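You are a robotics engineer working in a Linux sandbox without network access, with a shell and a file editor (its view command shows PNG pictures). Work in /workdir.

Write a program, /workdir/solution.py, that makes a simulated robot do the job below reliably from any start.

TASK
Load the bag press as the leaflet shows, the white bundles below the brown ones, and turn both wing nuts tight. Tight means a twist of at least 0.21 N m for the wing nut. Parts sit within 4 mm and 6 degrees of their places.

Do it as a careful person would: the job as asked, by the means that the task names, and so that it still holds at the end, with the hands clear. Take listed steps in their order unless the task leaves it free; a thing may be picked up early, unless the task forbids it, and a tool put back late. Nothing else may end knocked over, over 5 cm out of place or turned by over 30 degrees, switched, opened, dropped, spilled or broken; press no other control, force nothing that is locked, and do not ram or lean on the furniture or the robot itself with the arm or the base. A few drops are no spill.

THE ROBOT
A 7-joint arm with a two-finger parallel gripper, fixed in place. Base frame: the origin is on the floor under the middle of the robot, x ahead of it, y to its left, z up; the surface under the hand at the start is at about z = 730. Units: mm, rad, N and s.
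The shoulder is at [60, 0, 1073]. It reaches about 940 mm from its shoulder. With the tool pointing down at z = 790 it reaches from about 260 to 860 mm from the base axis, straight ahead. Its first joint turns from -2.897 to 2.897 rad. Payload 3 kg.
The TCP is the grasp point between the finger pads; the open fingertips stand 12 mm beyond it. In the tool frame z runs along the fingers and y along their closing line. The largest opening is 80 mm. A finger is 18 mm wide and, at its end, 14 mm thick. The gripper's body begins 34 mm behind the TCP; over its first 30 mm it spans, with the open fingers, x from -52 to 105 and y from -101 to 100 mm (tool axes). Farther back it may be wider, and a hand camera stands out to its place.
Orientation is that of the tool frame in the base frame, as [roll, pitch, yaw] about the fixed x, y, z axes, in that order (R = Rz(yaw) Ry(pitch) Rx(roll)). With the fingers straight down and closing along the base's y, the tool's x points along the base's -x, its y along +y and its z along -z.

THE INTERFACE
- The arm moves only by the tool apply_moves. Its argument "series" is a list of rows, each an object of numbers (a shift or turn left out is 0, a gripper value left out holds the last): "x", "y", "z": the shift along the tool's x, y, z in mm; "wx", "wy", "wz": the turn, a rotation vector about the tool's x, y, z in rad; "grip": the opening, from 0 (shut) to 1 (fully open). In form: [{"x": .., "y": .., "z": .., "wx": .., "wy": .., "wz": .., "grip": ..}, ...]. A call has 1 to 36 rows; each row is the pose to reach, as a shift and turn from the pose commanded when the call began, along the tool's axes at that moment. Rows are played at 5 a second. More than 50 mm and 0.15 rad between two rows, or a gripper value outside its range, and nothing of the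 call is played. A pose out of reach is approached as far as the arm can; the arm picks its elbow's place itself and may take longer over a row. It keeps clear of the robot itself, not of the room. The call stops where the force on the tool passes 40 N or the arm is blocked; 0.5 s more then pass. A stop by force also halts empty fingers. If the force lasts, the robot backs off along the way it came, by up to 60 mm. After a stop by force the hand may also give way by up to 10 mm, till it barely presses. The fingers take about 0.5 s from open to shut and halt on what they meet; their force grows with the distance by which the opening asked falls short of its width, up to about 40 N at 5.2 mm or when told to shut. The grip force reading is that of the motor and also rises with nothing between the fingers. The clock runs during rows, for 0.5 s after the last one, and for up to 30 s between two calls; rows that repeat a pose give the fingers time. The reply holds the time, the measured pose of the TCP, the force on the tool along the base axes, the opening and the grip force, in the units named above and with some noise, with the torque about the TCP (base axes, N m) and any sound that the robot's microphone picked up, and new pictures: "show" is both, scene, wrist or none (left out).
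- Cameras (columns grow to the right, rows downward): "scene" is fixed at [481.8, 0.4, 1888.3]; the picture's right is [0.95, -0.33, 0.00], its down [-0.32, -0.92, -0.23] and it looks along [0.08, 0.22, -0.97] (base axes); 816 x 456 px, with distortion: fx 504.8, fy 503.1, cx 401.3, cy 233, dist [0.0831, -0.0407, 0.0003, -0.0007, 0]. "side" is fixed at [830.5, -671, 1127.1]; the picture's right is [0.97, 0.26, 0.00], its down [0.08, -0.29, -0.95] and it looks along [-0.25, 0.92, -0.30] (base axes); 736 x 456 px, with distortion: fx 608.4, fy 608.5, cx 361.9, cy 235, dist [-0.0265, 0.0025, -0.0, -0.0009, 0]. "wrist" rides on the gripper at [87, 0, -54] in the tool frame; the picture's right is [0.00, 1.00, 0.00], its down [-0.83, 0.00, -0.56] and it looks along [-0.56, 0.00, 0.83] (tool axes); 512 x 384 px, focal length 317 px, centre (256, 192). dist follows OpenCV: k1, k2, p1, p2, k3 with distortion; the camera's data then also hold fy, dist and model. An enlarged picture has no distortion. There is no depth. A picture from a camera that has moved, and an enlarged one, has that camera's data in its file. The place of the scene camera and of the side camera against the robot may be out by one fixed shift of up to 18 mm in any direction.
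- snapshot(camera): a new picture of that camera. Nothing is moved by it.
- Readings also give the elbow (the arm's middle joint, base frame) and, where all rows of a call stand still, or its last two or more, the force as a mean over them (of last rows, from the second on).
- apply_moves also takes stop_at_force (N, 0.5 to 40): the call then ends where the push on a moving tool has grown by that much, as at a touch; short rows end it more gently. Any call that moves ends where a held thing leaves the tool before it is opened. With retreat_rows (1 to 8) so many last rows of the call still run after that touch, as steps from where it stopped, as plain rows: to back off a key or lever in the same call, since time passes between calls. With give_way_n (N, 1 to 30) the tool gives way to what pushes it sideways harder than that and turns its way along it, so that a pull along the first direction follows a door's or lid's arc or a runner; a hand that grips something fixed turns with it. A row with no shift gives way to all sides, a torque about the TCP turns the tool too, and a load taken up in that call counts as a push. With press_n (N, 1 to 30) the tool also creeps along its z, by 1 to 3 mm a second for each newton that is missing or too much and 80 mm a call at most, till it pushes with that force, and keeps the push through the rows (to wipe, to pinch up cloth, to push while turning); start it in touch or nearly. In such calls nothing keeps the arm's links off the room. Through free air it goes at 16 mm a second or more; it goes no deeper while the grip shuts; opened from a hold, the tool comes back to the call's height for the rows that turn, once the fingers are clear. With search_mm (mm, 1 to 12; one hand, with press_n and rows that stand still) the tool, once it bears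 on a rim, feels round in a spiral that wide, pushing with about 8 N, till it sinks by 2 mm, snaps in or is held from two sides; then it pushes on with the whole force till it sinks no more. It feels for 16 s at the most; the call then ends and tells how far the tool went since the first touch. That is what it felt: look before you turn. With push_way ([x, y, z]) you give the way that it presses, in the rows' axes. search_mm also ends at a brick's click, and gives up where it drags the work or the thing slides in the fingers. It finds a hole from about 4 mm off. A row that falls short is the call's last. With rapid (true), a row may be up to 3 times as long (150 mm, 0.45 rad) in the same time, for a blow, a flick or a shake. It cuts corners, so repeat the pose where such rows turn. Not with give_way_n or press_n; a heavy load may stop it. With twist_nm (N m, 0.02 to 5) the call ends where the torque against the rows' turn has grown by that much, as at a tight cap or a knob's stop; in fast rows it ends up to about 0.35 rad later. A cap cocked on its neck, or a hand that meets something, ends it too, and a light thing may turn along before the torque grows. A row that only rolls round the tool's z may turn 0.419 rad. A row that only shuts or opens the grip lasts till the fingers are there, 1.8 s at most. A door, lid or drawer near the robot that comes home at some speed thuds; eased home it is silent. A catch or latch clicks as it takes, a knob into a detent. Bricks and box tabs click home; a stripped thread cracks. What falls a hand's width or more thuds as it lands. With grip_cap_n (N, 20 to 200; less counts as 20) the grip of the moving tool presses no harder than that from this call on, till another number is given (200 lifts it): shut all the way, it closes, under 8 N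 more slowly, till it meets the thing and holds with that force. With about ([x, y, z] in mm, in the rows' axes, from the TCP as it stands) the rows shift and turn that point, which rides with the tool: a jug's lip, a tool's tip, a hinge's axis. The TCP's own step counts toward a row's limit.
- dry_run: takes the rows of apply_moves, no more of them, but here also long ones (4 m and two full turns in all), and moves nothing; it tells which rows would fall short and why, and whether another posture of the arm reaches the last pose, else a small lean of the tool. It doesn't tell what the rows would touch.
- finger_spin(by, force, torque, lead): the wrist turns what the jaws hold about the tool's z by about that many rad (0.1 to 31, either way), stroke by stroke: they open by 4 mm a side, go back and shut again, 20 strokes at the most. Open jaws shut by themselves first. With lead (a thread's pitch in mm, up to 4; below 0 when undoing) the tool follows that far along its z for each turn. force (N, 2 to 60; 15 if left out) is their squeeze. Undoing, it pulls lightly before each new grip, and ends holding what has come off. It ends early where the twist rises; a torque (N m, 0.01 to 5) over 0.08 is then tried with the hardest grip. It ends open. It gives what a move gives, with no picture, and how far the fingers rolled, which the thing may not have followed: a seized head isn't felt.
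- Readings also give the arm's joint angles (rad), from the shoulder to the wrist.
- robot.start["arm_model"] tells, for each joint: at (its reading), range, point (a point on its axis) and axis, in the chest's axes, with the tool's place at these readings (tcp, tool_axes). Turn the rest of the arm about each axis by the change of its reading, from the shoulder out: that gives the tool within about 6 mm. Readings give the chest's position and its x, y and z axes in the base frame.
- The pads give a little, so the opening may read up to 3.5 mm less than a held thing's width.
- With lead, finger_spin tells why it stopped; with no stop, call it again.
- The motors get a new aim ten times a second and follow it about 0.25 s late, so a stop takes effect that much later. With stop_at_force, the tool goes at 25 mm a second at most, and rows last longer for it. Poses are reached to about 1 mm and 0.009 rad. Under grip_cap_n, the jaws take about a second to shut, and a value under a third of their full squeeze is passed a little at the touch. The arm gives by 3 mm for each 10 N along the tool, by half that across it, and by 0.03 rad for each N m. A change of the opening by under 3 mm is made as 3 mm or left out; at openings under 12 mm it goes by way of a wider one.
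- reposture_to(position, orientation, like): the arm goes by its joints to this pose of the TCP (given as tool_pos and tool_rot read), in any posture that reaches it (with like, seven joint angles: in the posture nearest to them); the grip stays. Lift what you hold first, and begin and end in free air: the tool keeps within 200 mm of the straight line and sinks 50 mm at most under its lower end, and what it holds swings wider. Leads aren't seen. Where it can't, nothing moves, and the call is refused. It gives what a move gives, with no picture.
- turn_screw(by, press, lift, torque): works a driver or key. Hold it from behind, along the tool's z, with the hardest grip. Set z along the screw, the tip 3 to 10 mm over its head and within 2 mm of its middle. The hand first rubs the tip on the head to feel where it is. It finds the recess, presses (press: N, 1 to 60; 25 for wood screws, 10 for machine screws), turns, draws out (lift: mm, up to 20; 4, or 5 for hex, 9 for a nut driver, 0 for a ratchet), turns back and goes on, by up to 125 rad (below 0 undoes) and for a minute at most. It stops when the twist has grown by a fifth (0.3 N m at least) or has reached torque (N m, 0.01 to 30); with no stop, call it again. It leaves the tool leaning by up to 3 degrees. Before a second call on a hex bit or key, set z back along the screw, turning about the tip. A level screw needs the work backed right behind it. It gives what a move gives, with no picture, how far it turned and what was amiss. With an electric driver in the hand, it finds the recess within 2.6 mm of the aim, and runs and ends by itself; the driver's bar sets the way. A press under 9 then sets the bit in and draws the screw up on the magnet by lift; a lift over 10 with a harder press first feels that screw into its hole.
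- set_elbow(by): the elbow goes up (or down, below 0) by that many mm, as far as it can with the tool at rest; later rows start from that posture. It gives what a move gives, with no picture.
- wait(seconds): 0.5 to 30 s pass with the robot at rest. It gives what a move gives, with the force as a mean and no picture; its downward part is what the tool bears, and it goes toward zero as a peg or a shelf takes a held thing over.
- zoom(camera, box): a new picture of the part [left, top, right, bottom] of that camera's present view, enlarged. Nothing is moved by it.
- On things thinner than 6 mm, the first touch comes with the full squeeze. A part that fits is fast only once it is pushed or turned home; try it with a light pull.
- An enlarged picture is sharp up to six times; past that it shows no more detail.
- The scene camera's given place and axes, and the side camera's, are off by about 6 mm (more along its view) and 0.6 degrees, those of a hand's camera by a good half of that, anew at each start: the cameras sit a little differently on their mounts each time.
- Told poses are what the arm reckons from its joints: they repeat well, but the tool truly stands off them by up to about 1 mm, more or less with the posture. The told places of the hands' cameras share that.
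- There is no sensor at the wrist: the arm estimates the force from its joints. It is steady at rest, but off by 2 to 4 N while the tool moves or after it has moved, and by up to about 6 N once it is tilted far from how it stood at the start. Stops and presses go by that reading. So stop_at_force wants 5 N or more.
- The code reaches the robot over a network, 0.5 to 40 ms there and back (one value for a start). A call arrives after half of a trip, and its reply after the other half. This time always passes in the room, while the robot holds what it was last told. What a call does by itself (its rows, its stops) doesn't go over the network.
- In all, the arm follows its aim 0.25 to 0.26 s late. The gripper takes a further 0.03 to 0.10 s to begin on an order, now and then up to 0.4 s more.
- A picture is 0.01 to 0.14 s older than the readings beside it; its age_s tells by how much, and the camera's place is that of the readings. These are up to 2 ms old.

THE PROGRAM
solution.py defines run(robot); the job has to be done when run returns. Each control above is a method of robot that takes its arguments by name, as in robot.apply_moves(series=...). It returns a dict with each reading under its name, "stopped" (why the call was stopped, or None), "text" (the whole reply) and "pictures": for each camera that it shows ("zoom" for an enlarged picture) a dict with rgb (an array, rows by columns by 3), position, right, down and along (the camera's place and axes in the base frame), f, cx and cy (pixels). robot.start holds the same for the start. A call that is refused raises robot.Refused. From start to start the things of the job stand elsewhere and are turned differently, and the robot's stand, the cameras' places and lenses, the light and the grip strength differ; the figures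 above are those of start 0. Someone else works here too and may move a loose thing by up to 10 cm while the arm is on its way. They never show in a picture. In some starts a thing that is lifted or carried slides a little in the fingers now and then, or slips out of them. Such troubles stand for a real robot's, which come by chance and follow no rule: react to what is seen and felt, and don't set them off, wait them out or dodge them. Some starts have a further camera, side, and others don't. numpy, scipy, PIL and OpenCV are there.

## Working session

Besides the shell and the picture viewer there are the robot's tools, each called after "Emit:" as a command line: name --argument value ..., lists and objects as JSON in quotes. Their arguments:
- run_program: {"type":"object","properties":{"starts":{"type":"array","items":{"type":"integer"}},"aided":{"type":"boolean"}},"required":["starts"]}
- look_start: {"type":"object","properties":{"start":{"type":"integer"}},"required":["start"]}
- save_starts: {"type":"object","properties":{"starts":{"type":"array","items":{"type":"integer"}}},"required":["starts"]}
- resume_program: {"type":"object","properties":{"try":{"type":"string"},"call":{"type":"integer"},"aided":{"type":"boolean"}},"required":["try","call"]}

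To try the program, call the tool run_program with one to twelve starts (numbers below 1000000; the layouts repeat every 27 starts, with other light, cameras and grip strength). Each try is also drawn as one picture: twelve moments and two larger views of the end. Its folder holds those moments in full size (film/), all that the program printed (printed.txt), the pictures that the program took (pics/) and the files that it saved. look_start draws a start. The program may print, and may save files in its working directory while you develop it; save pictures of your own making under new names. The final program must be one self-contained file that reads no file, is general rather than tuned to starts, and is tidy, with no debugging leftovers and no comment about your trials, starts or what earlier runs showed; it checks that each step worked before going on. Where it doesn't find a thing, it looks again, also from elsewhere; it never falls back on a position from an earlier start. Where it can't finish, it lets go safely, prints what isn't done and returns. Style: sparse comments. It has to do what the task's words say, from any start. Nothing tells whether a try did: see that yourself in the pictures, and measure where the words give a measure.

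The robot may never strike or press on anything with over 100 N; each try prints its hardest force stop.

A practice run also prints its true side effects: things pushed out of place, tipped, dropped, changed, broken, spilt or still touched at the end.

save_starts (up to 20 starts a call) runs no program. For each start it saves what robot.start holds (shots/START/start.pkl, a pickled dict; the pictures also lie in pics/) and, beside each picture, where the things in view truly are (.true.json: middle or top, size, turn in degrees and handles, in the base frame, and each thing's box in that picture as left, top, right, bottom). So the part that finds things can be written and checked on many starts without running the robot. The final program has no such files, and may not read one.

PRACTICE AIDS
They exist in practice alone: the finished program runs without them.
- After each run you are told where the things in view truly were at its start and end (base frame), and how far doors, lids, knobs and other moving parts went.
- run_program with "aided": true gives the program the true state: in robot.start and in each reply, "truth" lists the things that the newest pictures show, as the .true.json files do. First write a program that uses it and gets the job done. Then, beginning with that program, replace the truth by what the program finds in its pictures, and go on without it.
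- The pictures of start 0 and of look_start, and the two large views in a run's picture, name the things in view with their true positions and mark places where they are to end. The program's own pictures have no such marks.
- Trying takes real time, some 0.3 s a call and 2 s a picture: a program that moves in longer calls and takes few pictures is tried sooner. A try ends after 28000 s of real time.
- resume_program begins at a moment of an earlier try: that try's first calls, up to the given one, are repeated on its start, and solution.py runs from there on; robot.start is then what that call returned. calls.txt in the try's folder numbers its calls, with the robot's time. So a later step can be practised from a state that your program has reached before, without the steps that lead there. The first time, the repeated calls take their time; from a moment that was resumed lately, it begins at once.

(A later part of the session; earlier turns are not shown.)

View /workdir/tmp/m1.png

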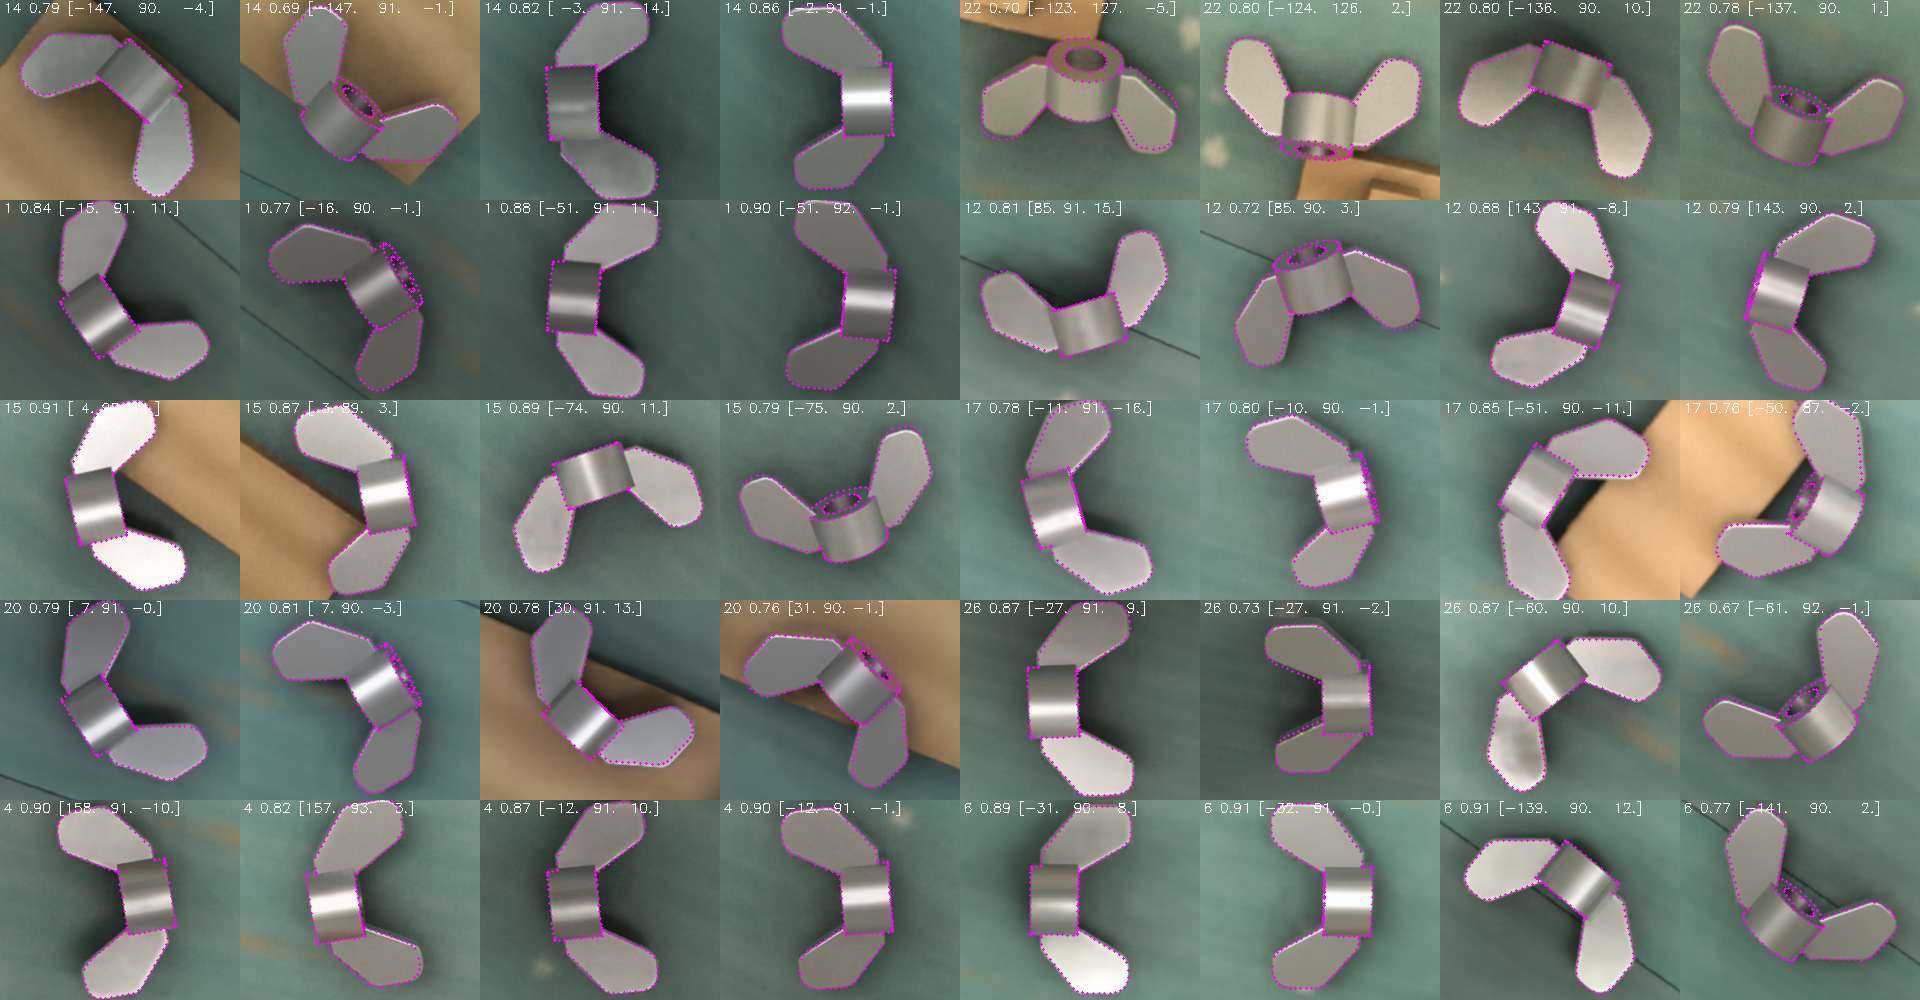

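```bash
cd /workdir; ls; ls src dev runs | head -120; wc -l src/*
```

```text
dev
pics
runs
shots
solution.py
src
start0
tmp
dev:
base0.py
data.py
e1.py
e10.py
e11.py
e12.py
e13.py
e14.py
e15.py
e2.py
e3.py
e4.py
e5.py
e6.py
e7.py
e8.py
e9.py
mont.py
s1.py
t_cal.py
t_cal2.py
t_cal3.py
t_cal4.py
t_close.py
t_col.py
t_find.py
t_ik.py
t_nut0.py
t_stud.py

runs:
003_start0
004_start0
005_start0
006_start0
007_start0
008_start0
009_start0
010_start0
011_start0
012_start0
013_start0
014_start0
015_start0
016_start0
017_start0
018_start0
019_start0
020_start14
020_start22
021_start1
021_start12
021_start15
021_start17
021_start20
021_start26
021_start4
021_start6

src:
a_core.py
b_arm.py
c_view.py
d_models.py
e_find.py
   95 src/a_core.py
  126 src/b_arm.py
  148 src/c_view.py
   95 src/d_models.py
  161 src/e_find.py
  625 total
```

```bash
cd /workdir; cat src/a_core.py src/b_arm.py src/c_view.py
```

```text
"""Loads the bag press and tightens its two wing nuts. Units: mm, rad, N."""
import math
from dataclasses import dataclass
from itertools import product
from math import pi, radians

import cv2
import numpy as np
from scipy.spatial.transform import Rotation

UP = np.array([0.0, 0.0, 1.0])


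class Trouble(Exception):
    """A step didn't work."""


# ---------------------------------------------------------------- geometry

def rotation(vector):
    return cv2.Rodrigues(np.asarray(vector, float))[0]


def turn_between(a, b):
    """The turn from orientation a to b, as a vector in base axes."""
    return Rotation.from_matrix(b @ a.T).as_rotvec()


def yawed(angle):
    return rotation([0, 0, angle])


def way(angle):
    return np.array([math.cos(angle), math.sin(angle), 0.0])


def heading(v):
    return math.atan2(v[1], v[0])


def wrap(angle, period=2 * pi):
    return (angle + period / 2) % period - period / 2


def length(v):
    return float(np.linalg.norm(v))


def at_height(p, z):
    return np.array([p[0], p[1], z])


def hand(angle, pitch=0.0):
    """Fingers down, the tool's x at this heading; a positive pitch raises the camera."""
    return yawed(angle) @ np.diag([1.0, -1.0, -1.0]) @ rotation([0, pitch, 0])


@dataclass
class Pose:
    p: np.ndarray
    R: np.ndarray

    def __matmul__(self, other):
        return Pose(self.p + self.R @ other.p, self.R @ other.R)

    def inverse(self):
        return Pose(-self.R.T @ self.p, self.R.T)

    def place(self, points):
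        return np.asarray(points, float) @ self.R.T + self.p

    def local(self, points):
        return (np.asarray(points, float) - self.p) @ self.R

    def shifted(self, by):
        return Pose(self.p + by, self.R)

    def lifted_to(self, z):
        return Pose(at_height(self.p, z), self.R)

    def nudged(self, step):
        """Shifted and turned along its own axes."""
        return self @ Pose(np.asarray(step[:3], float), rotation(step[3:]))

    def toward(self, other, part):
        return Pose(self.p + part * (other.p - self.p), rotation(part * turn_between(self.R, other.R)) @ self.R)

    def apart(self, other):
        return length(other.p - self.p), length(turn_between(self.R, other.R))

    @property
    def yaw(self):
        return heading(self.R[:, 0])


# ---------------------------------------------------------------- the arm

def tool_pose(reading):
    return Pose(np.array(reading["tool_pos"], float), Rotation.from_euler("xyz", reading["tool_rot"]).as_matrix())


class Chain:
    """The arm's kinematics, with the elbow kept upright."""

    def __init__(self, start):
        model = start["arm_model"]
        chest = Pose(np.array(start["chest position"], float), np.array(start["chest axes"], float).T)
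        self.zero = np.array(model["at"])
        self.low, self.high = np.array(model["range"]).T
        self.points = chest.place(model["point"])
        self.axes = np.array(model["axis"]) @ chest.R.T
        self.axes /= np.linalg.norm(self.axes, axis=1, keepdims=True)
        self.tool = Pose(chest.place(model["tcp"]), chest.R @ np.array(model["tool_axes"]).T)
        self.shoulder = self.points[0]

    def azimuth(self, p):
        return heading(p - self.shoulder)

    def radius(self, p):
        return length((p - self.shoulder)[:2])

    def polar(self, azimuth, radius, z):
        return at_height(self.shoulder + radius * way(azimuth), z)

    def forward(self, q):
        R, t = np.eye(3), np.zeros(3)
        points, axes = np.empty((7, 3)), np.empty((7, 3))
        for i, angle in enumerate(q - self.zero):
            points[i], axes[i] = R @ self.points[i] + t, R @ self.axes[i]
            R = R @ rotation(self.axes[i] * angle)
            t = points[i] - R @ self.points[i]
        return Pose(t, R) @ self.tool, points, axes

    def roll_of(self, pose):
        """Roughly the last joint's angle at this pose."""
        z = pose.R[:, 2]
        upright = rotation(np.cross(z, -UP) * math.acos(min(1, -z[2])) / max(length(z[:2]), 1e-9)) @ pose.R
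        middle = (self.low[6] + self.high[6]) / 2
        return middle + wrap(pi - heading(upright[:, 0]) + self.azimuth(pose.p) - middle)

    def solve(self, pose, margin=0.1):
        """Joint angles for the pose, or None where a joint would be nearer than margin to its stop."""
        q = np.array([self.azimuth(pose.p), 0.6, 0, 1.6, 0, 0.9, self.roll_of(pose)])
        free = [0, 1, 3, 4, 5, 6]
        for _ in range(40):
            tool, points, axes = self.forward(q)
            error = np.r_[(pose.p - tool.p) / 300, turn_between(tool.R, pose.R)]
            if length(error) < 2e-3:
                inside = np.all(q > self.low + margin) and np.all(q < self.high - margin)
                return q if inside and abs(q[4]) < 1.4 else None
            J = np.c_[np.cross(axes, tool.p - points) / 300, axes][free].T
            step = np.linalg.solve(J.T @ J + 1e-3 * np.eye(6), J.T @ error)
            q[free] += step * min(1, 0.5 / length(step))
            q[3] = max(q[3], 0.4)
        return None


class Arm:
    def __init__(self, robot):
        self.robot = robot
        self.chain = Chain(robot.start)
        self.note(robot.start)
        self.aim = self.pose

    def note(self, reply):
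        self.reply = reply
        self.pose = tool_pose(reply)
        self.joints = np.array(reply["joint angles"])
        self.opening = reply["opening"]
        return reply

    def rows(self, poses):
        names = ("x", "y", "z", "wx", "wy", "wz")
        steps = [np.r_[pose.p - self.aim.p, turn_between(self.aim.R, pose.R)].reshape(2, 3) @ self.aim.R
                 for pose in poses]
        return [dict(zip(names, step.ravel().tolist())) for step in steps]

    def play(self, poses, opening=None, **options):
        """Goes through the poses; tells whether it came to the last one."""
        for first in range(0, len(poses), 18):
            part = poses[first:first + 18]
            rows = self.rows(part)
            if opening is not None:
                rows[0]["grip"] = opening / 80
            self.note(self.robot.apply_moves(series=rows, **options))
            off, askew = self.pose.apart(part[-1])
            if self.reply["stopped"] or off > 6 or askew > 0.06:
                self.aim = self.pose
                return False
            self.aim = part[-1] if options else part[-1].toward(self.pose, 0.4)
        return True

    def line(self, goal, step=40, **options):
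        off, askew = self.aim.apart(goal)
        n = max(1, math.ceil(off / step), math.ceil(askew / 0.13))
        return self.play([self.aim.toward(goal, i / n) for i in range(1, n + 1)] + [goal], **options)

    def grip(self, opening, **options):
        self.note(self.robot.apply_moves(series=[{"grip": opening / 80}] * 2, **options))
        return self.opening

    def sweep(self, start, goal, inward=0.0):
        """Poses on an arc round the shoulder, rolling the way that the last joint allows."""
        chain = self.chain
        ends = []
        for pose in (start, goal):
            azimuth, roll = chain.azimuth(pose.p), chain.roll_of(pose)
            lean = turn_between(hand(pi - roll), yawed(-azimuth) @ pose.R)
            ends.append(np.r_[azimuth, chain.radius(pose.p), pose.p[2], roll, lean])

        def pose_at(s):
            azimuth, radius, z, roll, *lean = ends[0] + s * (ends[1] - ends[0])
            p = chain.polar(azimuth, radius - inward * math.sin(pi * s), z)
            return Pose(p, yawed(azimuth) @ rotation(lean) @ hand(pi - roll))

        probes = [pose_at(s) for s in np.linspace(0, 1, 13)]
        gaps = np.array([a.apart(b) for a, b in zip(probes, probes[1:])])
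        n = max(1, math.ceil(12 * (gaps / [42, 0.135]).max()))
        return [pose_at(i / n) for i in range(1, n + 1)]


# ---------------------------------------------------------------- pictures

def camera_pose(picture):
    axes = np.c_[picture["right"], picture["down"], picture["along"]]
    return Pose(np.array(picture["position"], float), Rotation.from_matrix(axes).as_matrix())


def sample(image, pixels):
    return cv2.remap(image, np.asarray(pixels, np.float32), None, cv2.INTER_LINEAR, borderMode=cv2.BORDER_REPLICATE)


def ramp(x, zero, one):
    return np.clip((x - zero) / (one - zero), 0, 1)


def edge_strength(change):
    """The size of a change of colour, with hue counting more than brightness."""
    return np.linalg.norm(3 * change - 2 * change.mean(-1, keepdims=True), axis=-1)


class View:
    """A picture and its camera. Its tones are log(red/green), log(blue/green) and log(green)."""

    def __init__(self, picture, correction=None):
        self.rgb = cv2.GaussianBlur(np.asarray(picture["rgb"], np.float32), (0, 0), 0.7)
        red, green, blue = cv2.split(np.log(self.rgb + 4))
        self.tones = cv2.merge([red - green, blue - green, green])
        self.told = camera_pose(picture)
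        self.pose = self.told if correction is None else self.told @ correction
        self.focal = np.array([picture["f"], picture.get("fy", picture["f"])])
        self.middle = np.array([picture["cx"], picture["cy"]]) - 0.5
        self.radial = picture["dist"][:2] if "dist" in picture else (0, 0)
        self.size = np.array(self.rgb.shape[1::-1])

    def project(self, points):
        local = self.pose.local(points)
        flat = np.clip(local[..., :2] / np.maximum(local[..., 2:], 1), -1.2, 1.2)
        r2 = (flat ** 2).sum(-1, keepdims=True)
        return flat * (1 + self.radial[0] * r2 + self.radial[1] * r2 ** 2) * self.focal + self.middle

    def holds(self, pixels, border=0):
        return np.all((pixels >= border) & (pixels <= self.size - 1 - border), axis=-1)

    def pixels_per_mm(self, point):
        return self.focal[0] / self.pose.local(point)[2]

    def table_tone(self):
        """The table is the greenest large thing in view."""
        tones = self.tones[::3, ::3].reshape(-1, 3)
        return np.median(tones[tones[:, 0] < np.percentile(tones[:, 0], 12) + 0.06], axis=0)

    def on_level(self, pixel, z):
        ray = self.pose.R @ np.r_[(pixel - self.middle) / self.focal, 1]
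        return self.pose.p + ray * (z - self.pose.p[2]) / ray[2]

    def edges_near(self, pixels, normals, reach):
        """For each pixel, the offset along its normal to the likeliest edge, and how clear that is."""
        steps = np.arange(-math.ceil(reach) - 2, math.ceil(reach) + 3)
        grid = pixels[:, None] + steps[:, None] * normals[:, None]
        along = normals[:, None, ::-1] * [1, -1]
        profile = sum(sample(self.rgb, grid + t * along) for t in (-1.5, 0, 1.5)) / 3
        slope = edge_strength(profile[:, 2:] - profile[:, :-2])
        before, here, after = slope[:, :-2], slope[:, 1:-1], slope[:, 2:]
        offsets = steps[2:-2] + np.clip(0.5 * (after - before) / np.maximum(2 * here - before - after, 1e-6), -1, 1)
        clear = here / (here + 15) * ((here >= before) & (here > after))
        best = np.arange(len(pixels)), np.argmax(clear * np.exp(-(offsets / reach) ** 2), axis=1)
        return offsets[best], clear[best]


def drawn(view, outline, pose):
    """An outline's points, with their pixels and their normals in the picture."""
    points, tangents = outline(pose.local(view.pose.p))
    pixels = view.project(pose.place(points))
    ahead = view.project(pose.place(points + 0.1 * tangents)) - pixels
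    return points, pixels, ahead[:, ::-1] * [1, -1] / (np.linalg.norm(ahead, axis=1, keepdims=True) + 1e-9)


def search_edges(view, outline, guesses, reach, grain):
    """Slides each guess over the picture, up to reach mm and level; gives (score, pose) pairs, the best first."""
    scale = min(1.0, 1 / (grain * view.pixels_per_mm(guesses[0].p)))
    small = cv2.resize(view.rgb, None, fx=scale, fy=scale, interpolation=cv2.INTER_AREA)
    gx, gy = (cv2.Sobel(small, cv2.CV_32F, *d, scale=0.25) for d in ((1, 0), (0, 1)))
    slopes = [edge_strength(gx * math.cos(a) + gy * math.sin(a)) for a in np.arange(12) * pi / 12]
    n = math.ceil(reach * scale * view.pixels_per_mm(guesses[0].p))
    maps = np.array([np.pad(cv2.GaussianBlur(np.maximum(here - across, 0) / (here + 12), (0, 0), 0.8), 2 * n + 1)
                     for here, across in zip(slopes, slopes[6:] + slopes[:6])])
    windows = np.lib.stride_tricks.sliding_window_view(maps, (2 * n + 1, 2 * n + 1), axis=(1, 2))
    found = []
    for guess in guesses:
        _, pixels, normals = drawn(view, outline, guess)
        bins = np.round(np.arctan2(normals[:, 1], normals[:, 0]) * 12 / pi).astype(int) % 12
        corners = np.round((pixels + 0.5) * scale - 0.5).astype(int) + n + 1
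        u, v = np.clip(corners, 0, np.array(windows.shape[2:0:-1]) - 1).T
        _, score, _, shift = cv2.minMaxLoc(windows[bins, v, u].mean(0))
        pixel = view.project(guess.p) + (np.array(shift) - n) / scale
        found.append((score, Pose(view.on_level(pixel, guess.p[2]), guess.R)))
    return sorted(found, key=lambda pair: -pair[0])


def fit_edges(views, outline, pose_of, spread, reaches):
    """Fits an outline to the edges in the views.

    pose_of(x, view) poses it for the unknowns x, which start at 0 and are known to about spread.
    reaches are the search widths in mm, round by round. Gives x and the share of the outline that lies on an edge.
    """
    spread = np.asarray(spread, float)
    x = np.zeros(len(spread))
    share = 0.0
    for reach in reaches:
        rows = []
        for view in views:
            pose = pose_of(x, view)
            points, pixels, normals = drawn(view, outline, pose)
            seen = view.holds(pixels, 4)
            if seen.sum() < 8:
                continue
            points, pixels, normals = points[seen], pixels[seen], normals[seen]
            wide = max(1.5, reach * view.pixels_per_mm(pose.p))
            offsets, clear = view.edges_near(pixels, normals, wide)
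            slopes = [((view.project(pose_of(x + 1e-3 * step, view).place(points)) - pixels) * normals).sum(1) / 1e-3
                      for step in np.diag(spread)]
            rows.append(np.c_[np.transpose(slopes), offsets, clear, np.full(len(points), wide)])
        if not rows:
            return x, 0.0
        rows = np.vstack(rows)
        J, (offsets, clear, wide) = rows[:, :-3], rows[:, -3:].T
        step = np.zeros(len(x))
        for tolerance in (0.6, 0.4, 0.3, 0.3):
            weights = clear / (1 + ((offsets - J @ step) / (tolerance * wide)) ** 2) ** 2 / (1 + 0.3 * wide) ** 2
            step = np.linalg.solve((J.T * weights) @ J + np.eye(len(x)), (J.T * weights) @ offsets - x / spread)
        x = x + step * spread
        share = float(np.mean(ramp(clear, 0.1, 0.4) * np.exp(-((offsets - J @ step) / (0.7 * wide)) ** 2)))
    return x, share


def fit_pose(views, outline, guess, spread, reaches):
    """Refines a pose; spread holds how far it may be off along and about its own axes."""
    free = np.flatnonzero(spread)

    def pose_of(x, _=None):
        step = np.zeros(6)
        step[free] = x
        return guess.nudged(step)

    x, share = fit_edges(views, outline, pose_of, np.asarray(spread)[free], reaches)
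    return pose_of(x), share
```

```bash
cd /workdir; cat src/d_models.py src/e_find.py
```

```text
# ---------------------------------------------------------------- the parts
# Each has its origin under its middle. An outline gives the points and tangents of the edges that an eye sees.

TABLE = 730.0
STUD_X = 108.0
STUD_HEIGHT = 142.0
SIZES = {
    "bed": (270, 90, 14), "white bundle": (160, 54, 16), "brown bundle": (160, 54, 16), "board": (256, 56, 10),
    "beam": (256, 56, 22), "rest": (200, 60, 8), "washer": (30, 30, 4), "nut": (18, 50, 26),
}
ORDER = ("white bundle", "board", "white bundle", "board", "brown bundle", "board", "brown bundle", "beam")
WING = np.array([(7, 2.7), (12.3, 2.7), (24, 11.8), (24.8, 14.5), (24.8, 22), (23.6, 24.8), (21, 26), (17.5, 26),
                 (15, 24.3), (7, 11)])
WING_NORMALS = np.array([(b - a)[::-1] * [1, -1] / length(b - a) for a, b in zip(WING, WING[1:])])
HUB_RADIUS, HUB_HEIGHT, BORE_RADIUS = 9.0, 12.3, 5.2


def segment(a, b, gap=5.0):
    a, b = np.array(a, float), np.array(b, float)
    n = max(1, round(length(b - a) / gap))
    return a + np.outer((np.arange(n) + 0.5) / n, b - a), np.tile((b - a) / length(b - a), (n, 1))


def circle(middle, radius, n, facing=0.0, half=pi):
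    angles = facing + half * ((np.arange(n) + 0.5) * 2 / n - 1)
    cos, sin = np.cos(angles), np.sin(angles)
    return middle + radius * np.c_[cos, sin, np.zeros(n)], np.c_[-sin, cos, np.zeros(n)]


def flanks(middle, radius, bottom, top, eye, gap):
    """The two lines that bound an upright cylinder."""
    toward = eye - middle
    angle = math.acos(min(1, radius / max(length(toward[:2]), 1e-6)))
    feet = [middle + radius * way(heading(toward) + side * angle) for side in (-1, 1)]
    return [segment(at_height(foot, bottom), at_height(foot, top), gap) for foot in feet]


def joined(pieces):
    return np.vstack([piece[0] for piece in pieces]), np.vstack([piece[1] for piece in pieces])


def slab_outline(kind, eye):
    half = np.array(SIZES[kind]) / 2
    top = 2 * half[2]
    pieces = []
    for axis, side in product((0, 1), (-1, 1)):
        face_shows = side * eye[axis] > half[axis]
        ends = np.zeros((2, 3))
        ends[:, axis] = side * half[axis]
        ends[:, 1 - axis] = np.array([-1, 1]) * (half[1 - axis] - 3)
        ends[:, 2] = 0 if face_shows and kind in ("bed", "beam") else top
        pieces.append(segment(*ends, gap=8))
    if kind in ("board", "beam"):
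        pieces += [circle(np.array([x, 0, top]), 6.2, 20) for x in (-STUD_X, STUD_X)]
    if "bundle" in kind:
        pieces += [segment((x, -24, top), (x, 24, top), 4) for x in (-13, 13)]
    return joined(pieces)


def stud_outline(eye):
    """With the origin in the middle of the tip."""
    tip = np.zeros(3)
    return joined([circle(tip, 4, 24), circle(-1.5 * UP, 5, 16, heading(eye), 1.8), *flanks(tip, 5, -7, -1.5, eye, 1)])


def washer_outline(eye):
    return joined([circle(4 * UP, 15, 48), circle(4 * UP, 5.5, 24), circle(0 * UP, 15, 14, heading(eye), 1.2)])


def inside_nut(points):
    x, y, z = np.moveaxis(np.abs(points) * [1, 1, 0] + points * UP, -1, 0)
    r = np.hypot(x, y)
    hub = (r < HUB_RADIUS - 0.2) & (r > BORE_RADIUS + 0.2) & (z > 0.2) & (z < HUB_HEIGHT - 0.2)
    depth = np.stack([y, z], -1) @ WING_NORMALS.T - (WING[:-1] * WING_NORMALS).sum(1)
    return hub | ((x < 1.5) & (y > 7) & (depth.max(-1) < -0.3))


def nut_outline(eye):
    pieces = flanks(np.zeros(3), HUB_RADIUS, 0.5, HUB_HEIGHT - 0.5, eye, 1.5)
    for z, faces_eye in ((0, eye[2] < 0), (HUB_HEIGHT, eye[2] > HUB_HEIGHT)):
        pieces.append(circle(z * UP, HUB_RADIUS, 32))
        if faces_eye:
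            pieces.append(circle(z * UP, BORE_RADIUS, 20))
    for side, face in product((-1, 1), (-1, 1)):
        for a, b, normal in zip(WING, WING[1:], WING_NORMALS):
            rim_shows = normal @ ((side * eye[1], eye[2]) - a) > 0
            if rim_shows != (face * eye[0] > 2):
                pieces.append(segment((1.6 * face, side * a[0], a[1]), (1.6 * face, side * b[0], b[1]), 1.6))
    points, tangents = joined(pieces)
    rays = eye - points
    rays /= np.linalg.norm(rays, axis=1, keepdims=True)
    seen = ~inside_nut(points[:, None] + np.arange(0, 30, 1.5)[:, None] * rays[:, None]).any(1)
    return points[seen], tangents[seen]


# ---------------------------------------------------------------- finding things by colour and size

COLOURS = {"table": (0, 0), "grey": (0.22, 0.04), "wood": (0.36, -0.24), "red": (0.95, -0.14)}
COLOUR_OF = {"bed": "grey", "white bundle": "grey", "brown bundle": "wood", "board": "wood", "rest": "wood",
             "beam": "red"}


@dataclass(eq=False)
class Thing:
    kind: str
    pose: Pose
    score: float = 1.0


class Plan:
    """A view redrawn from straight above at one level, as maps of where each colour is."""

    def __init__(self, view, middle, half, level, grain):
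        self.middle, self.grain, self.n = at_height(middle, level), grain, round(half / grain)
        steps = np.arange(-self.n, self.n + 1) * grain
        x, y = np.meshgrid(steps, steps)
        self.points = self.middle + np.dstack([x, y, np.zeros_like(x)])
        pixels = view.project(self.points)
        self.tones = sample(view.tones, pixels) - view.table_tone()
        nearest = np.argmin([np.linalg.norm(self.tones[..., :2] - tone, axis=-1) for tone in COLOURS.values()], axis=0)
        self.seen = view.holds(pixels)
        self.maps = {name: np.float32((nearest == i) & self.seen) for i, name in enumerate(COLOURS)}

    def best(self, score, angles, count, spacing):
        """The best places for a pattern. score(mean) rates it; mean(colour, x0, x1, y0, y1) averages over a box."""
        size = (2 * self.n + 1,) * 2
        top, top_angle = np.full(size, -np.inf, np.float32), np.zeros(size, np.float32)
        for angle in angles:
            turn = cv2.getRotationMatrix2D((self.n, self.n), math.degrees(angle), 1)
            turned = {}

            def mean(colour, x0, x1, y0, y1):
                if colour not in turned:
                    turned[colour] = cv2.warpAffine(self.maps[colour], turn, size)
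                box = [2 * round((d / self.grain - 1) / 2) + 1 for d in (x1 - x0, y1 - y0)]
                shift = np.array([[1, 0, -(x0 + x1) / 2 / self.grain], [0, 1, -(y0 + y1) / 2 / self.grain]])
                return cv2.warpAffine(cv2.blur(turned[colour], box), shift, size)

            rated = cv2.warpAffine(score(mean), turn, size, flags=cv2.INTER_LINEAR | cv2.WARP_INVERSE_MAP)
            top_angle[rated > top] = angle
            top = np.maximum(top, rated)
        found = []
        for _ in range(count):
            _, value, _, (u, v) = cv2.minMaxLoc(top)
            found.append((value, Pose(self.points[v, u], yawed(float(top_angle[v, u])))))
            cv2.circle(top, (u, v), round(spacing / self.grain), -1.0, -1)
        return found


def find_slabs(view, kind, middle, half, grain, count, base=TABLE):
    x, y, height = np.array(SIZES[kind]) * [0.5, 0.5, 1]
    colour = COLOUR_OF[kind]
    plan = Plan(view, middle, half, base + height, grain)
    if kind == "bed":
        plan.maps[colour] *= ramp(plan.tones[..., 2], 0.3, 0)
    plan.maps["goes on"] = np.maximum(plan.maps[colour], ~plan.seen)
    ends = [(x + 2, x + 12, -y, y), (-x - 12, -x - 2, -y, y)]
    sides = [(-x, x, y + 2, y + 12), (-x, x, -y - 12, -y - 2)]

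    def score(mean):
        around = sum(mean("table", *box) for box in ends + sides) / 4
        return mean(colour, -x, x, -y, y) - np.maximum(*(mean("goes on", *box) for box in ends)) - 0.5 * (1 - around)

    found = plan.best(score, np.radians(np.arange(0, 180, 3)), count, 45)
    return [Thing(kind, pose.lifted_to(base), value) for value, pose in found if value > 0.45]


def find_leaflet(view, middle):
    """Its pose has the origin in the middle of its foot, and y pointing behind it."""
    def score(mean):
        beside = mean("table", 230, 260, 0, 30) + mean("table", -260, -230, 0, 30)
        return np.minimum(1 - mean("table", -205, 205, 0, 20), mean("table", -205, 205, -20, 0)) \
            + 0.25 * beside - mean("table", -200, 200, 20, 150) - 0.5

    plan = Plan(view, middle, 900, TABLE, 4)
    _, rough = plan.best(score, heading(middle) + np.radians(np.arange(-162, -17, 6)), 1, 0)[0]
    value, pose = Plan(view, rough.p, 340, TABLE, 2).best(score, rough.yaw + np.radians(np.arange(-5, 5.5)), 1, 0)[0]
    return [Thing("leaflet", pose, value)] if value > 0.55 else []


def over(thing, points, margin):
    local = np.abs(thing.pose.local(points))
    return (local[..., 0] < SIZES[thing.kind][0] / 2 + margin) & (local[..., 1] < SIZES[thing.kind][1] / 2 + margin)


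def find_metal(view, middle, half, grain, known):
    """Small grey things: washers and nuts."""
    plan = Plan(view, middle, half, TABLE + 14, grain)
    grey = np.uint8(plan.maps["grey"] * (plan.tones[..., 1] > -0.045))
    for thing in known:
        if COLOUR_OF.get(thing.kind) == "grey":
            grey[over(thing, plan.points, 6)] = 0
        if thing.kind == "leaflet":
            x, y, _ = np.moveaxis(thing.pose.local(plan.points), -1, 0)
            grey[(y > -8) & (np.abs(x) < 220 + 0.3 * y)] = 0
    grey = cv2.morphologyEx(grey, cv2.MORPH_OPEN, np.ones((round(5.5 / grain),) * 2))
    _, labels, stats, _ = cv2.connectedComponentsWithStats(grey)
    grey[stats[labels, 2:4].max(-1) * grain > 120] = 0
    rated = cv2.GaussianBlur(np.float32(grey), (0, 0), 12 / grain)
    found = []
    while True:
        _, value, _, (u, v) = cv2.minMaxLoc(rated)
        if value < 0.17:
            return found
        found.append(Thing("metal", Pose(plan.points[v, u], np.eye(3)), value))
        cv2.circle(rated, (u, v), round(32 / grain), 0.0, -1)


def find_all(view, in_reach):
    middle = view.on_level(view.middle, TABLE)
    things = find_leaflet(view, middle)
    wanted = {kind: ORDER.count(kind) or 1 for kind in COLOUR_OF}
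    slabs = [thing for kind, count in wanted.items() for thing in find_slabs(view, kind, middle, 900, 3, count + 4)]
    for thing in sorted(slabs, key=lambda thing: -thing.score):
        taken = any(over(other, thing.pose.p, 10) for other in things if other.kind in SIZES)
        if wanted[thing.kind] and in_reach(thing.pose.p) and not taken:
            wanted[thing.kind] -= 1
            things.append(thing)
    return things + [thing for thing in find_metal(view, middle, 900, 2, things) if in_reach(thing.pose.p)]


def fit_slab(view, kind, guess):
    spread = [4, 4, 0.3, 0, 0, 0.03]
    return fit_pose([view], lambda eye: slab_outline(kind, eye), guess, spread, [5, 3.5, 2.5, 1.5, 1.2])


def best_fit(view, outline, guesses, reach, grain, spread, tries):
    """Searches for a small part and refines the likeliest poses; gives the best one and its share of edges."""
    found = search_edges(view, outline, guesses, reach, grain)[:tries]
    reaches = grain * np.array([3, 2.5, 2, 1.5, 1, 0.8, 0.8])
    return max((fit_pose([view], outline, pose, spread, reaches) for _, pose in found), key=lambda pair: pair[1])


def fit_stud(view, point, reach):
    return best_fit(view, stud_outline, [Pose(point, np.eye(3))], reach, 0.25, [1, 1, 0, 0, 0, 0], 1)


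def fit_washer(view, point, reach, levels):
    guesses = [Pose(at_height(point, z), np.eye(3)) for z in levels]
    return best_fit(view, washer_outline, guesses, reach, 0.6, [2, 2, 0.5, 0.01, 0.01, 0], len(levels))


def nut_middle(pose):
    return pose.place([0, 0, 13])


def fit_nut(view, point, reach):
    """Tries the nut lying, rolled onto a wing, propped up and standing."""
    guesses = []
    for tilt, roll, step in ((90, 0, 10), (90, 22, 15), (90, -22, 15), (125, 0, 15), (0, 0, 10)):
        for yaw in range(0, 360 if tilt else 180, step):
            R = Rotation.from_euler("ZYZ", [yaw, tilt, roll], degrees=True).as_matrix()
            guesses.append(Pose(at_height(point, TABLE + (11 if tilt else 13)) - 13 * R[:, 2], R))
    return best_fit(view, nut_outline, guesses, reach, 0.8, [4, 4, 4, 0.15, 0.15, 0.15], 6)
```

```bash
cd /workdir; cat dev/s1.py dev/data.py dev/t_cal.py dev/t_close.py dev/mont.py
```

```text
import pickle
def run(robot):
    a=Arm(robot); c=a.chain; log=[]
    w=robot.start['pictures']['wrist']
    eye=a.pose.inverse()@Pose(w['position'],np.c_[w['right'],w['down'],w['along']])
    stat=[]
    def go(goal):
        path=a.sweep(a.aim,goal)+[goal]
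        k=math.ceil(len(path)/14); n=math.ceil(len(path)/k)
        for i in range(0,len(path),n):
            part=path[i:i+n]
            ok=a.play(part)
            q=c.solve(part[-1],0.02)
            if not ok: print('short',a.reply['stopped'],np.round(a.pose.apart(part[-1]),3),a.joints,q)
            if q is not None and abs(q-a.joints).max()>(0.12 if i+n>=len(path) else 0.3):
                d=abs(q-a.joints).max(); t=a.reply['time_s']
                try:
                    a.note(robot.reposture_to(position=part[-1].p.tolist(),orientation=Rotation.from_matrix(part[-1].R).as_euler('xyz').tolist(),like=q.tolist()))
                    a.aim=part[-1]
                    stat.append([d,abs(q-a.joints).max(),*a.pose.apart(part[-1]),a.reply['time_s']-t])
                    if len(stat)==1: print(a.reply['text'][:150].replace('\n',' '))
                except robot.Refused as e: print('refused',e)
    def shot(tag,P=None,mm=0):
        if P is None: o=robot.snapshot(camera='wrist'); pic=o['pictures']['wrist']
        else:
            d=(a.pose@eye).local(P); u,v=317.2*d[:2]/d[2]+[256,192]; h=max(32,317*mm/d[2])
            o=robot.zoom(camera='wrist',box=[int(max(0,u-h*4/3)),int(max(0,v-h)),int(min(512,u+h*4/3)),int(min(384,v+h))]); pic=o['pictures']['zoom']
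        log.append(dict(tag=tag,pic=pic,p=a.pose.p,R=a.pose.R,truth=o.get('truth')))
    T=robot.start['truth']
    beds=[t for t in T if t['name']=='press bed']
    az=c.azimuth(np.array(beds[0]['centre'])) if beds else 0.5
    now=c.azimuth(a.pose.p)
    az+=radians(80)*(1 if now>az else -1)
    go(Pose(c.polar(az,340,1080),hand(az+pi)))
    o=robot.snapshot(camera='scene'); T=o['truth']; log.append(dict(tag='scene',pic=o['pictures']['scene'],truth=T,q=a.joints))
    bed=[t for t in T if t['name']=='press bed'][0]
    C=at_height(bed['centre'],872); u=way(radians(bed['yaw']))
    A=C+108*u; B=C-108*u
    az=c.azimuth(C)
    go(Pose(at_height(C,1020),hand(az+pi))); shot('bed')
    for S,z,rel,pitch in ((C,940,100,0),(C,940,190,0),(C,940,280,0),(C,940,370,0),(C,1020,360,0),(C,960,360,28),(C,960,180,28),(A,935,180,0),(A,935,360,0),(B,935,360,0),(B,935,180,0)):
        go(Pose(at_height(S,z),hand(c.azimuth(S)+radians(rel),radians(pitch)))); shot('bed')
        if S is not C and rel==180: shot('stud',S,15)
    for t in sorted(T,key=lambda t:c.azimuth(np.array(t['centre']))):
        P=np.array(t['centre'],float); az=c.azimuth(P); r=c.radius(P); n=t['name']
        if n in('press bed','leaflet','washer rest'): continue
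        if n=='wing nut':
            g=Pose(c.polar(az,min(r-45,840),925),hand(az,radians(30)))
            if c.solve(g) is None: g=Pose(c.polar(az,r-45,925),hand(az,radians(10)))
            go(g); shot(n,P,50)
            go(Pose(c.polar(az,min(r,770),925),hand(az+pi))); shot(n,P,50)
            continue
        for h in (radians(t['yaw']),radians(t['yaw'])+pi):
            g=Pose(at_height(P+way(h)*(t['size'][0]/2-50),925),hand(h))
            if c.solve(g,.3) is not None: break
        else: g=Pose(c.polar(az,min(r,770),925),hand(az+pi))
        go(g)
        shot(n,P,50) if n=='washer' else shot(n)
    print('time',a.reply['time_s'],len(log),len(stat),np.round(np.mean(stat,0),3),np.round(np.max(stat,0),3))
    for l in log: l['pic']=dict(l['pic'])
    pickle.dump(log,open('log.pkl','wb'))
import pickle,glob,json,os,sys
import numpy as np
os.chdir('/workdir')
def src(*names):
    return ''.join(open(glob.glob(f'/workdir/src/{n}_*.py')[0]).read() for n in names)
def logs():
    out={}
    for f in sorted(glob.glob('runs/02[01]_start*/log.pkl')):
        out[int(f.split('start')[1].split('/')[0])]=pickle.load(open(f,'rb'))
    return out
def shot(k):
    s=pickle.load(open(f'shots/{k}/start.pkl','rb')); T={}
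    for c in ('scene','side','wrist'):
        f=f'shots/{k}/pics/000_{c}.true.json'
        if os.path.exists(f):
            for t in json.load(open(f))['things']: T[(t['name'],tuple(t['centre']))]=t
    return s,list(T.values())
exec(open('/workdir/dev/data.py').read()); exec(src('a','b','c','d','e'))
np.set_printoptions(precision=2,suppress=True,linewidth=200)
def draw(v,pose,outline,s=2):
    im=cv2.resize(v.rgb,None,fx=s,fy=s,interpolation=cv2.INTER_CUBIC).clip(0,255).astype(np.uint8)
    for u in v.project(pose.place(outline(pose.local(v.pose.p))[0])): cv2.circle(im,tuple(int(c) for c in np.round((u+.5)*s-.5)),1,(255,0,255),-1)
    return im
def plate(eye): return slab_outline('bed',eye)
def bed_outline(eye):
    P=[plate(eye)]
    for x in (-108,108):
        t=np.array([x,0,142.]); p,d=stud_outline(eye-t); P.append((p+t,d))
    return joined(P)
def calib(views,guess,stages=2):
    c0=Pose(np.zeros(3),np.eye(3)); z0=guess.p[2]
    for outline,reaches in ((plate,[12,9,6,4,3,2]),(bed_outline,[3,2,2,1.5,1,1,1]))[:stages]:
        def parts(x): return guess.nudged([x[0],x[1],x[2],0,0,x[3]]), c0.nudged(x[4:])
        def pose_of(x,v):
            b,c=parts(x); return v.pose@(v.told@c).inverse()@b
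        x,sh=fit_edges(views,outline,pose_of,[5,5,.7,.03,4,4,5,.01,.01,.01],reaches)
        guess,c0=parts(x)
    return guess,c0,sh,x
if __name__=='__main__':
  L=logs(); C={}
  for k,log in L.items():
    t=[t for t in log[0]['truth'] if t['name']=='press bed'][0]
    g=Pose(at_height(t['centre'],730),yawed(radians(t['yaw'])))
    V=[View(l['pic']) for l in log if l['tag']=='bed']
    for sel,st in ((range(12),1),(range(12),2),((0,1,3,5,6,7),2),((2,4,6,7,8,9,10,11),2)):
        b,c,sh,x=calib([V[i] for i in sel],g,st)
        print(k,b.p-g.p,round(math.degrees(wrap(b.yaw-g.yaw)),2),c.p,turn_between(np.eye(3),c.R)*57.3,round(sh,2))
        if len(sel)==12: C[k]=(b.p,b.R,c.p,c.R)
  pickle.dump(C,open('tmp/cal.pkl','wb'))
__name__='x'; exec(open('/workdir/dev/t_cal.py').read())
from PIL import Image
import time
from collections import defaultdict
NAME={'press bed':'bed','white bag bundle':'white bundle','brown bag bundle':'brown bundle','press board':'board','press beam':'beam'}
L=logs(); C=pickle.load(open('tmp/cal.pkl','rb')); ims=[]; S=defaultdict(list); rng=np.random.default_rng(0)
for k,log in L.items():
    bp,bR,cp,cR=C[k]; c=Pose(cp,cR); b=Pose(bp,bR); T=log[0]['truth']
    bias=np.mean([camera_pose(l['pic']).p-Pose(l['p'],l['R']).place([86.6,0,-54.3]) for l in log[1:]],0)
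    for l in log[1:]:
        v=View(l['pic'],c); tag=l['tag']
        if tag=='bed': continue
        if tag=='stud':
            g=min((b.place([x,0,142]) for x in(-108,108)),key=lambda p:length(p-l['p']))
            p,sh=fit_stud(v,g+[3,-2,0],6); S['stud'].append([*(p.p-g),sh]); continue
        t=min([t for t in T if t['name']==tag],key=lambda t:np.linalg.norm(v.project(np.array(t['centre']))-v.size/2-[0,0]))
        P=np.array(t['centre']); n=np.r_[rng.uniform(-10,10,2),0]; t0=time.time()
        if tag in NAME:
            F=find_slabs(v,NAME[tag],P+n,230,1.5,3)
            if not F: print('none',k,tag); continue
            f=min(F,key=lambda f:length(f.pose.p-P)); p,sh=fit_slab(v,f.kind,f.pose)
            d=p.R.T@(p.p-bias-at_height(P,730))
            S[f.kind].append([*d,math.degrees(wrap(p.yaw-radians(t['yaw']),pi)),f.score,sh,length(p.p-f.pose.p),time.time()-t0])
        elif tag=='washer':
            p,sh=fit_washer(v,P+n,20,[746]); S[tag].append([*(p.p-bias-at_height(P,746)),sh,fit_nut(v,P+n,20)[1]])
        else:
            p,sh=fit_nut(v,P+n,20); dt=time.time()-t0
            e=Rotation.from_matrix(p.R).as_euler('ZYZ',degrees=True)
            S['nut'].append([*(nut_middle(p)-bias-P),e[1]-t['tilt'],(e[2]+90)%180-90,sh,fit_washer(v,P+n,20,[730,738,746])[1],dt])
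            im=draw(v,p,nut_outline,1); u=v.project(nut_middle(p)).astype(int); im=np.pad(im,((150,150),(150,150),(0,0)))[u[1]+50:u[1]+250,u[0]+30:u[0]+270].copy()
            cv2.putText(im,f"{k} {sh:.2f} {e.round()}",(3,12),0,.45,(255,255,255)); ims.append(im)
for n,x in S.items():
    x=np.array(x); print(n,len(x),'\n  min',x.min(0),'\n  mean',x.mean(0),'\n  max',x.max(0))
Image.fromarray(np.vstack([np.hstack(ims[i:i+8]) for i in range(0,40,8)])).save('tmp/m1.png')
import sys
from PIL import Image, ImageDraw
import os
def mont(files,out,cols=3,scale=1.0):
    ims=[Image.open(f).convert('RGB') for f in files]
    w=int(max(i.width for i in ims)*scale); h=int(max(i.height for i in ims)*scale)
    W=Image.new('RGB',(w*cols,h*((len(ims)+cols-1)//cols)))
    for k,(f,i) in enumerate(zip(files,ims)):
        i=i.resize((int(i.width*scale),int(i.height*scale)),Image.LANCZOS)
        ImageDraw.Draw(i).text((3,3),os.path.basename(f)[:-4],fill=(255,255,0))
        W.paste(i,((k%cols)*w,(k//cols)*h))
    W.save(out)
if __name__=='__main__':
    mont(sys.argv[4:],sys.argv[1],int(sys.argv[2]),float(sys.argv[3]))
```

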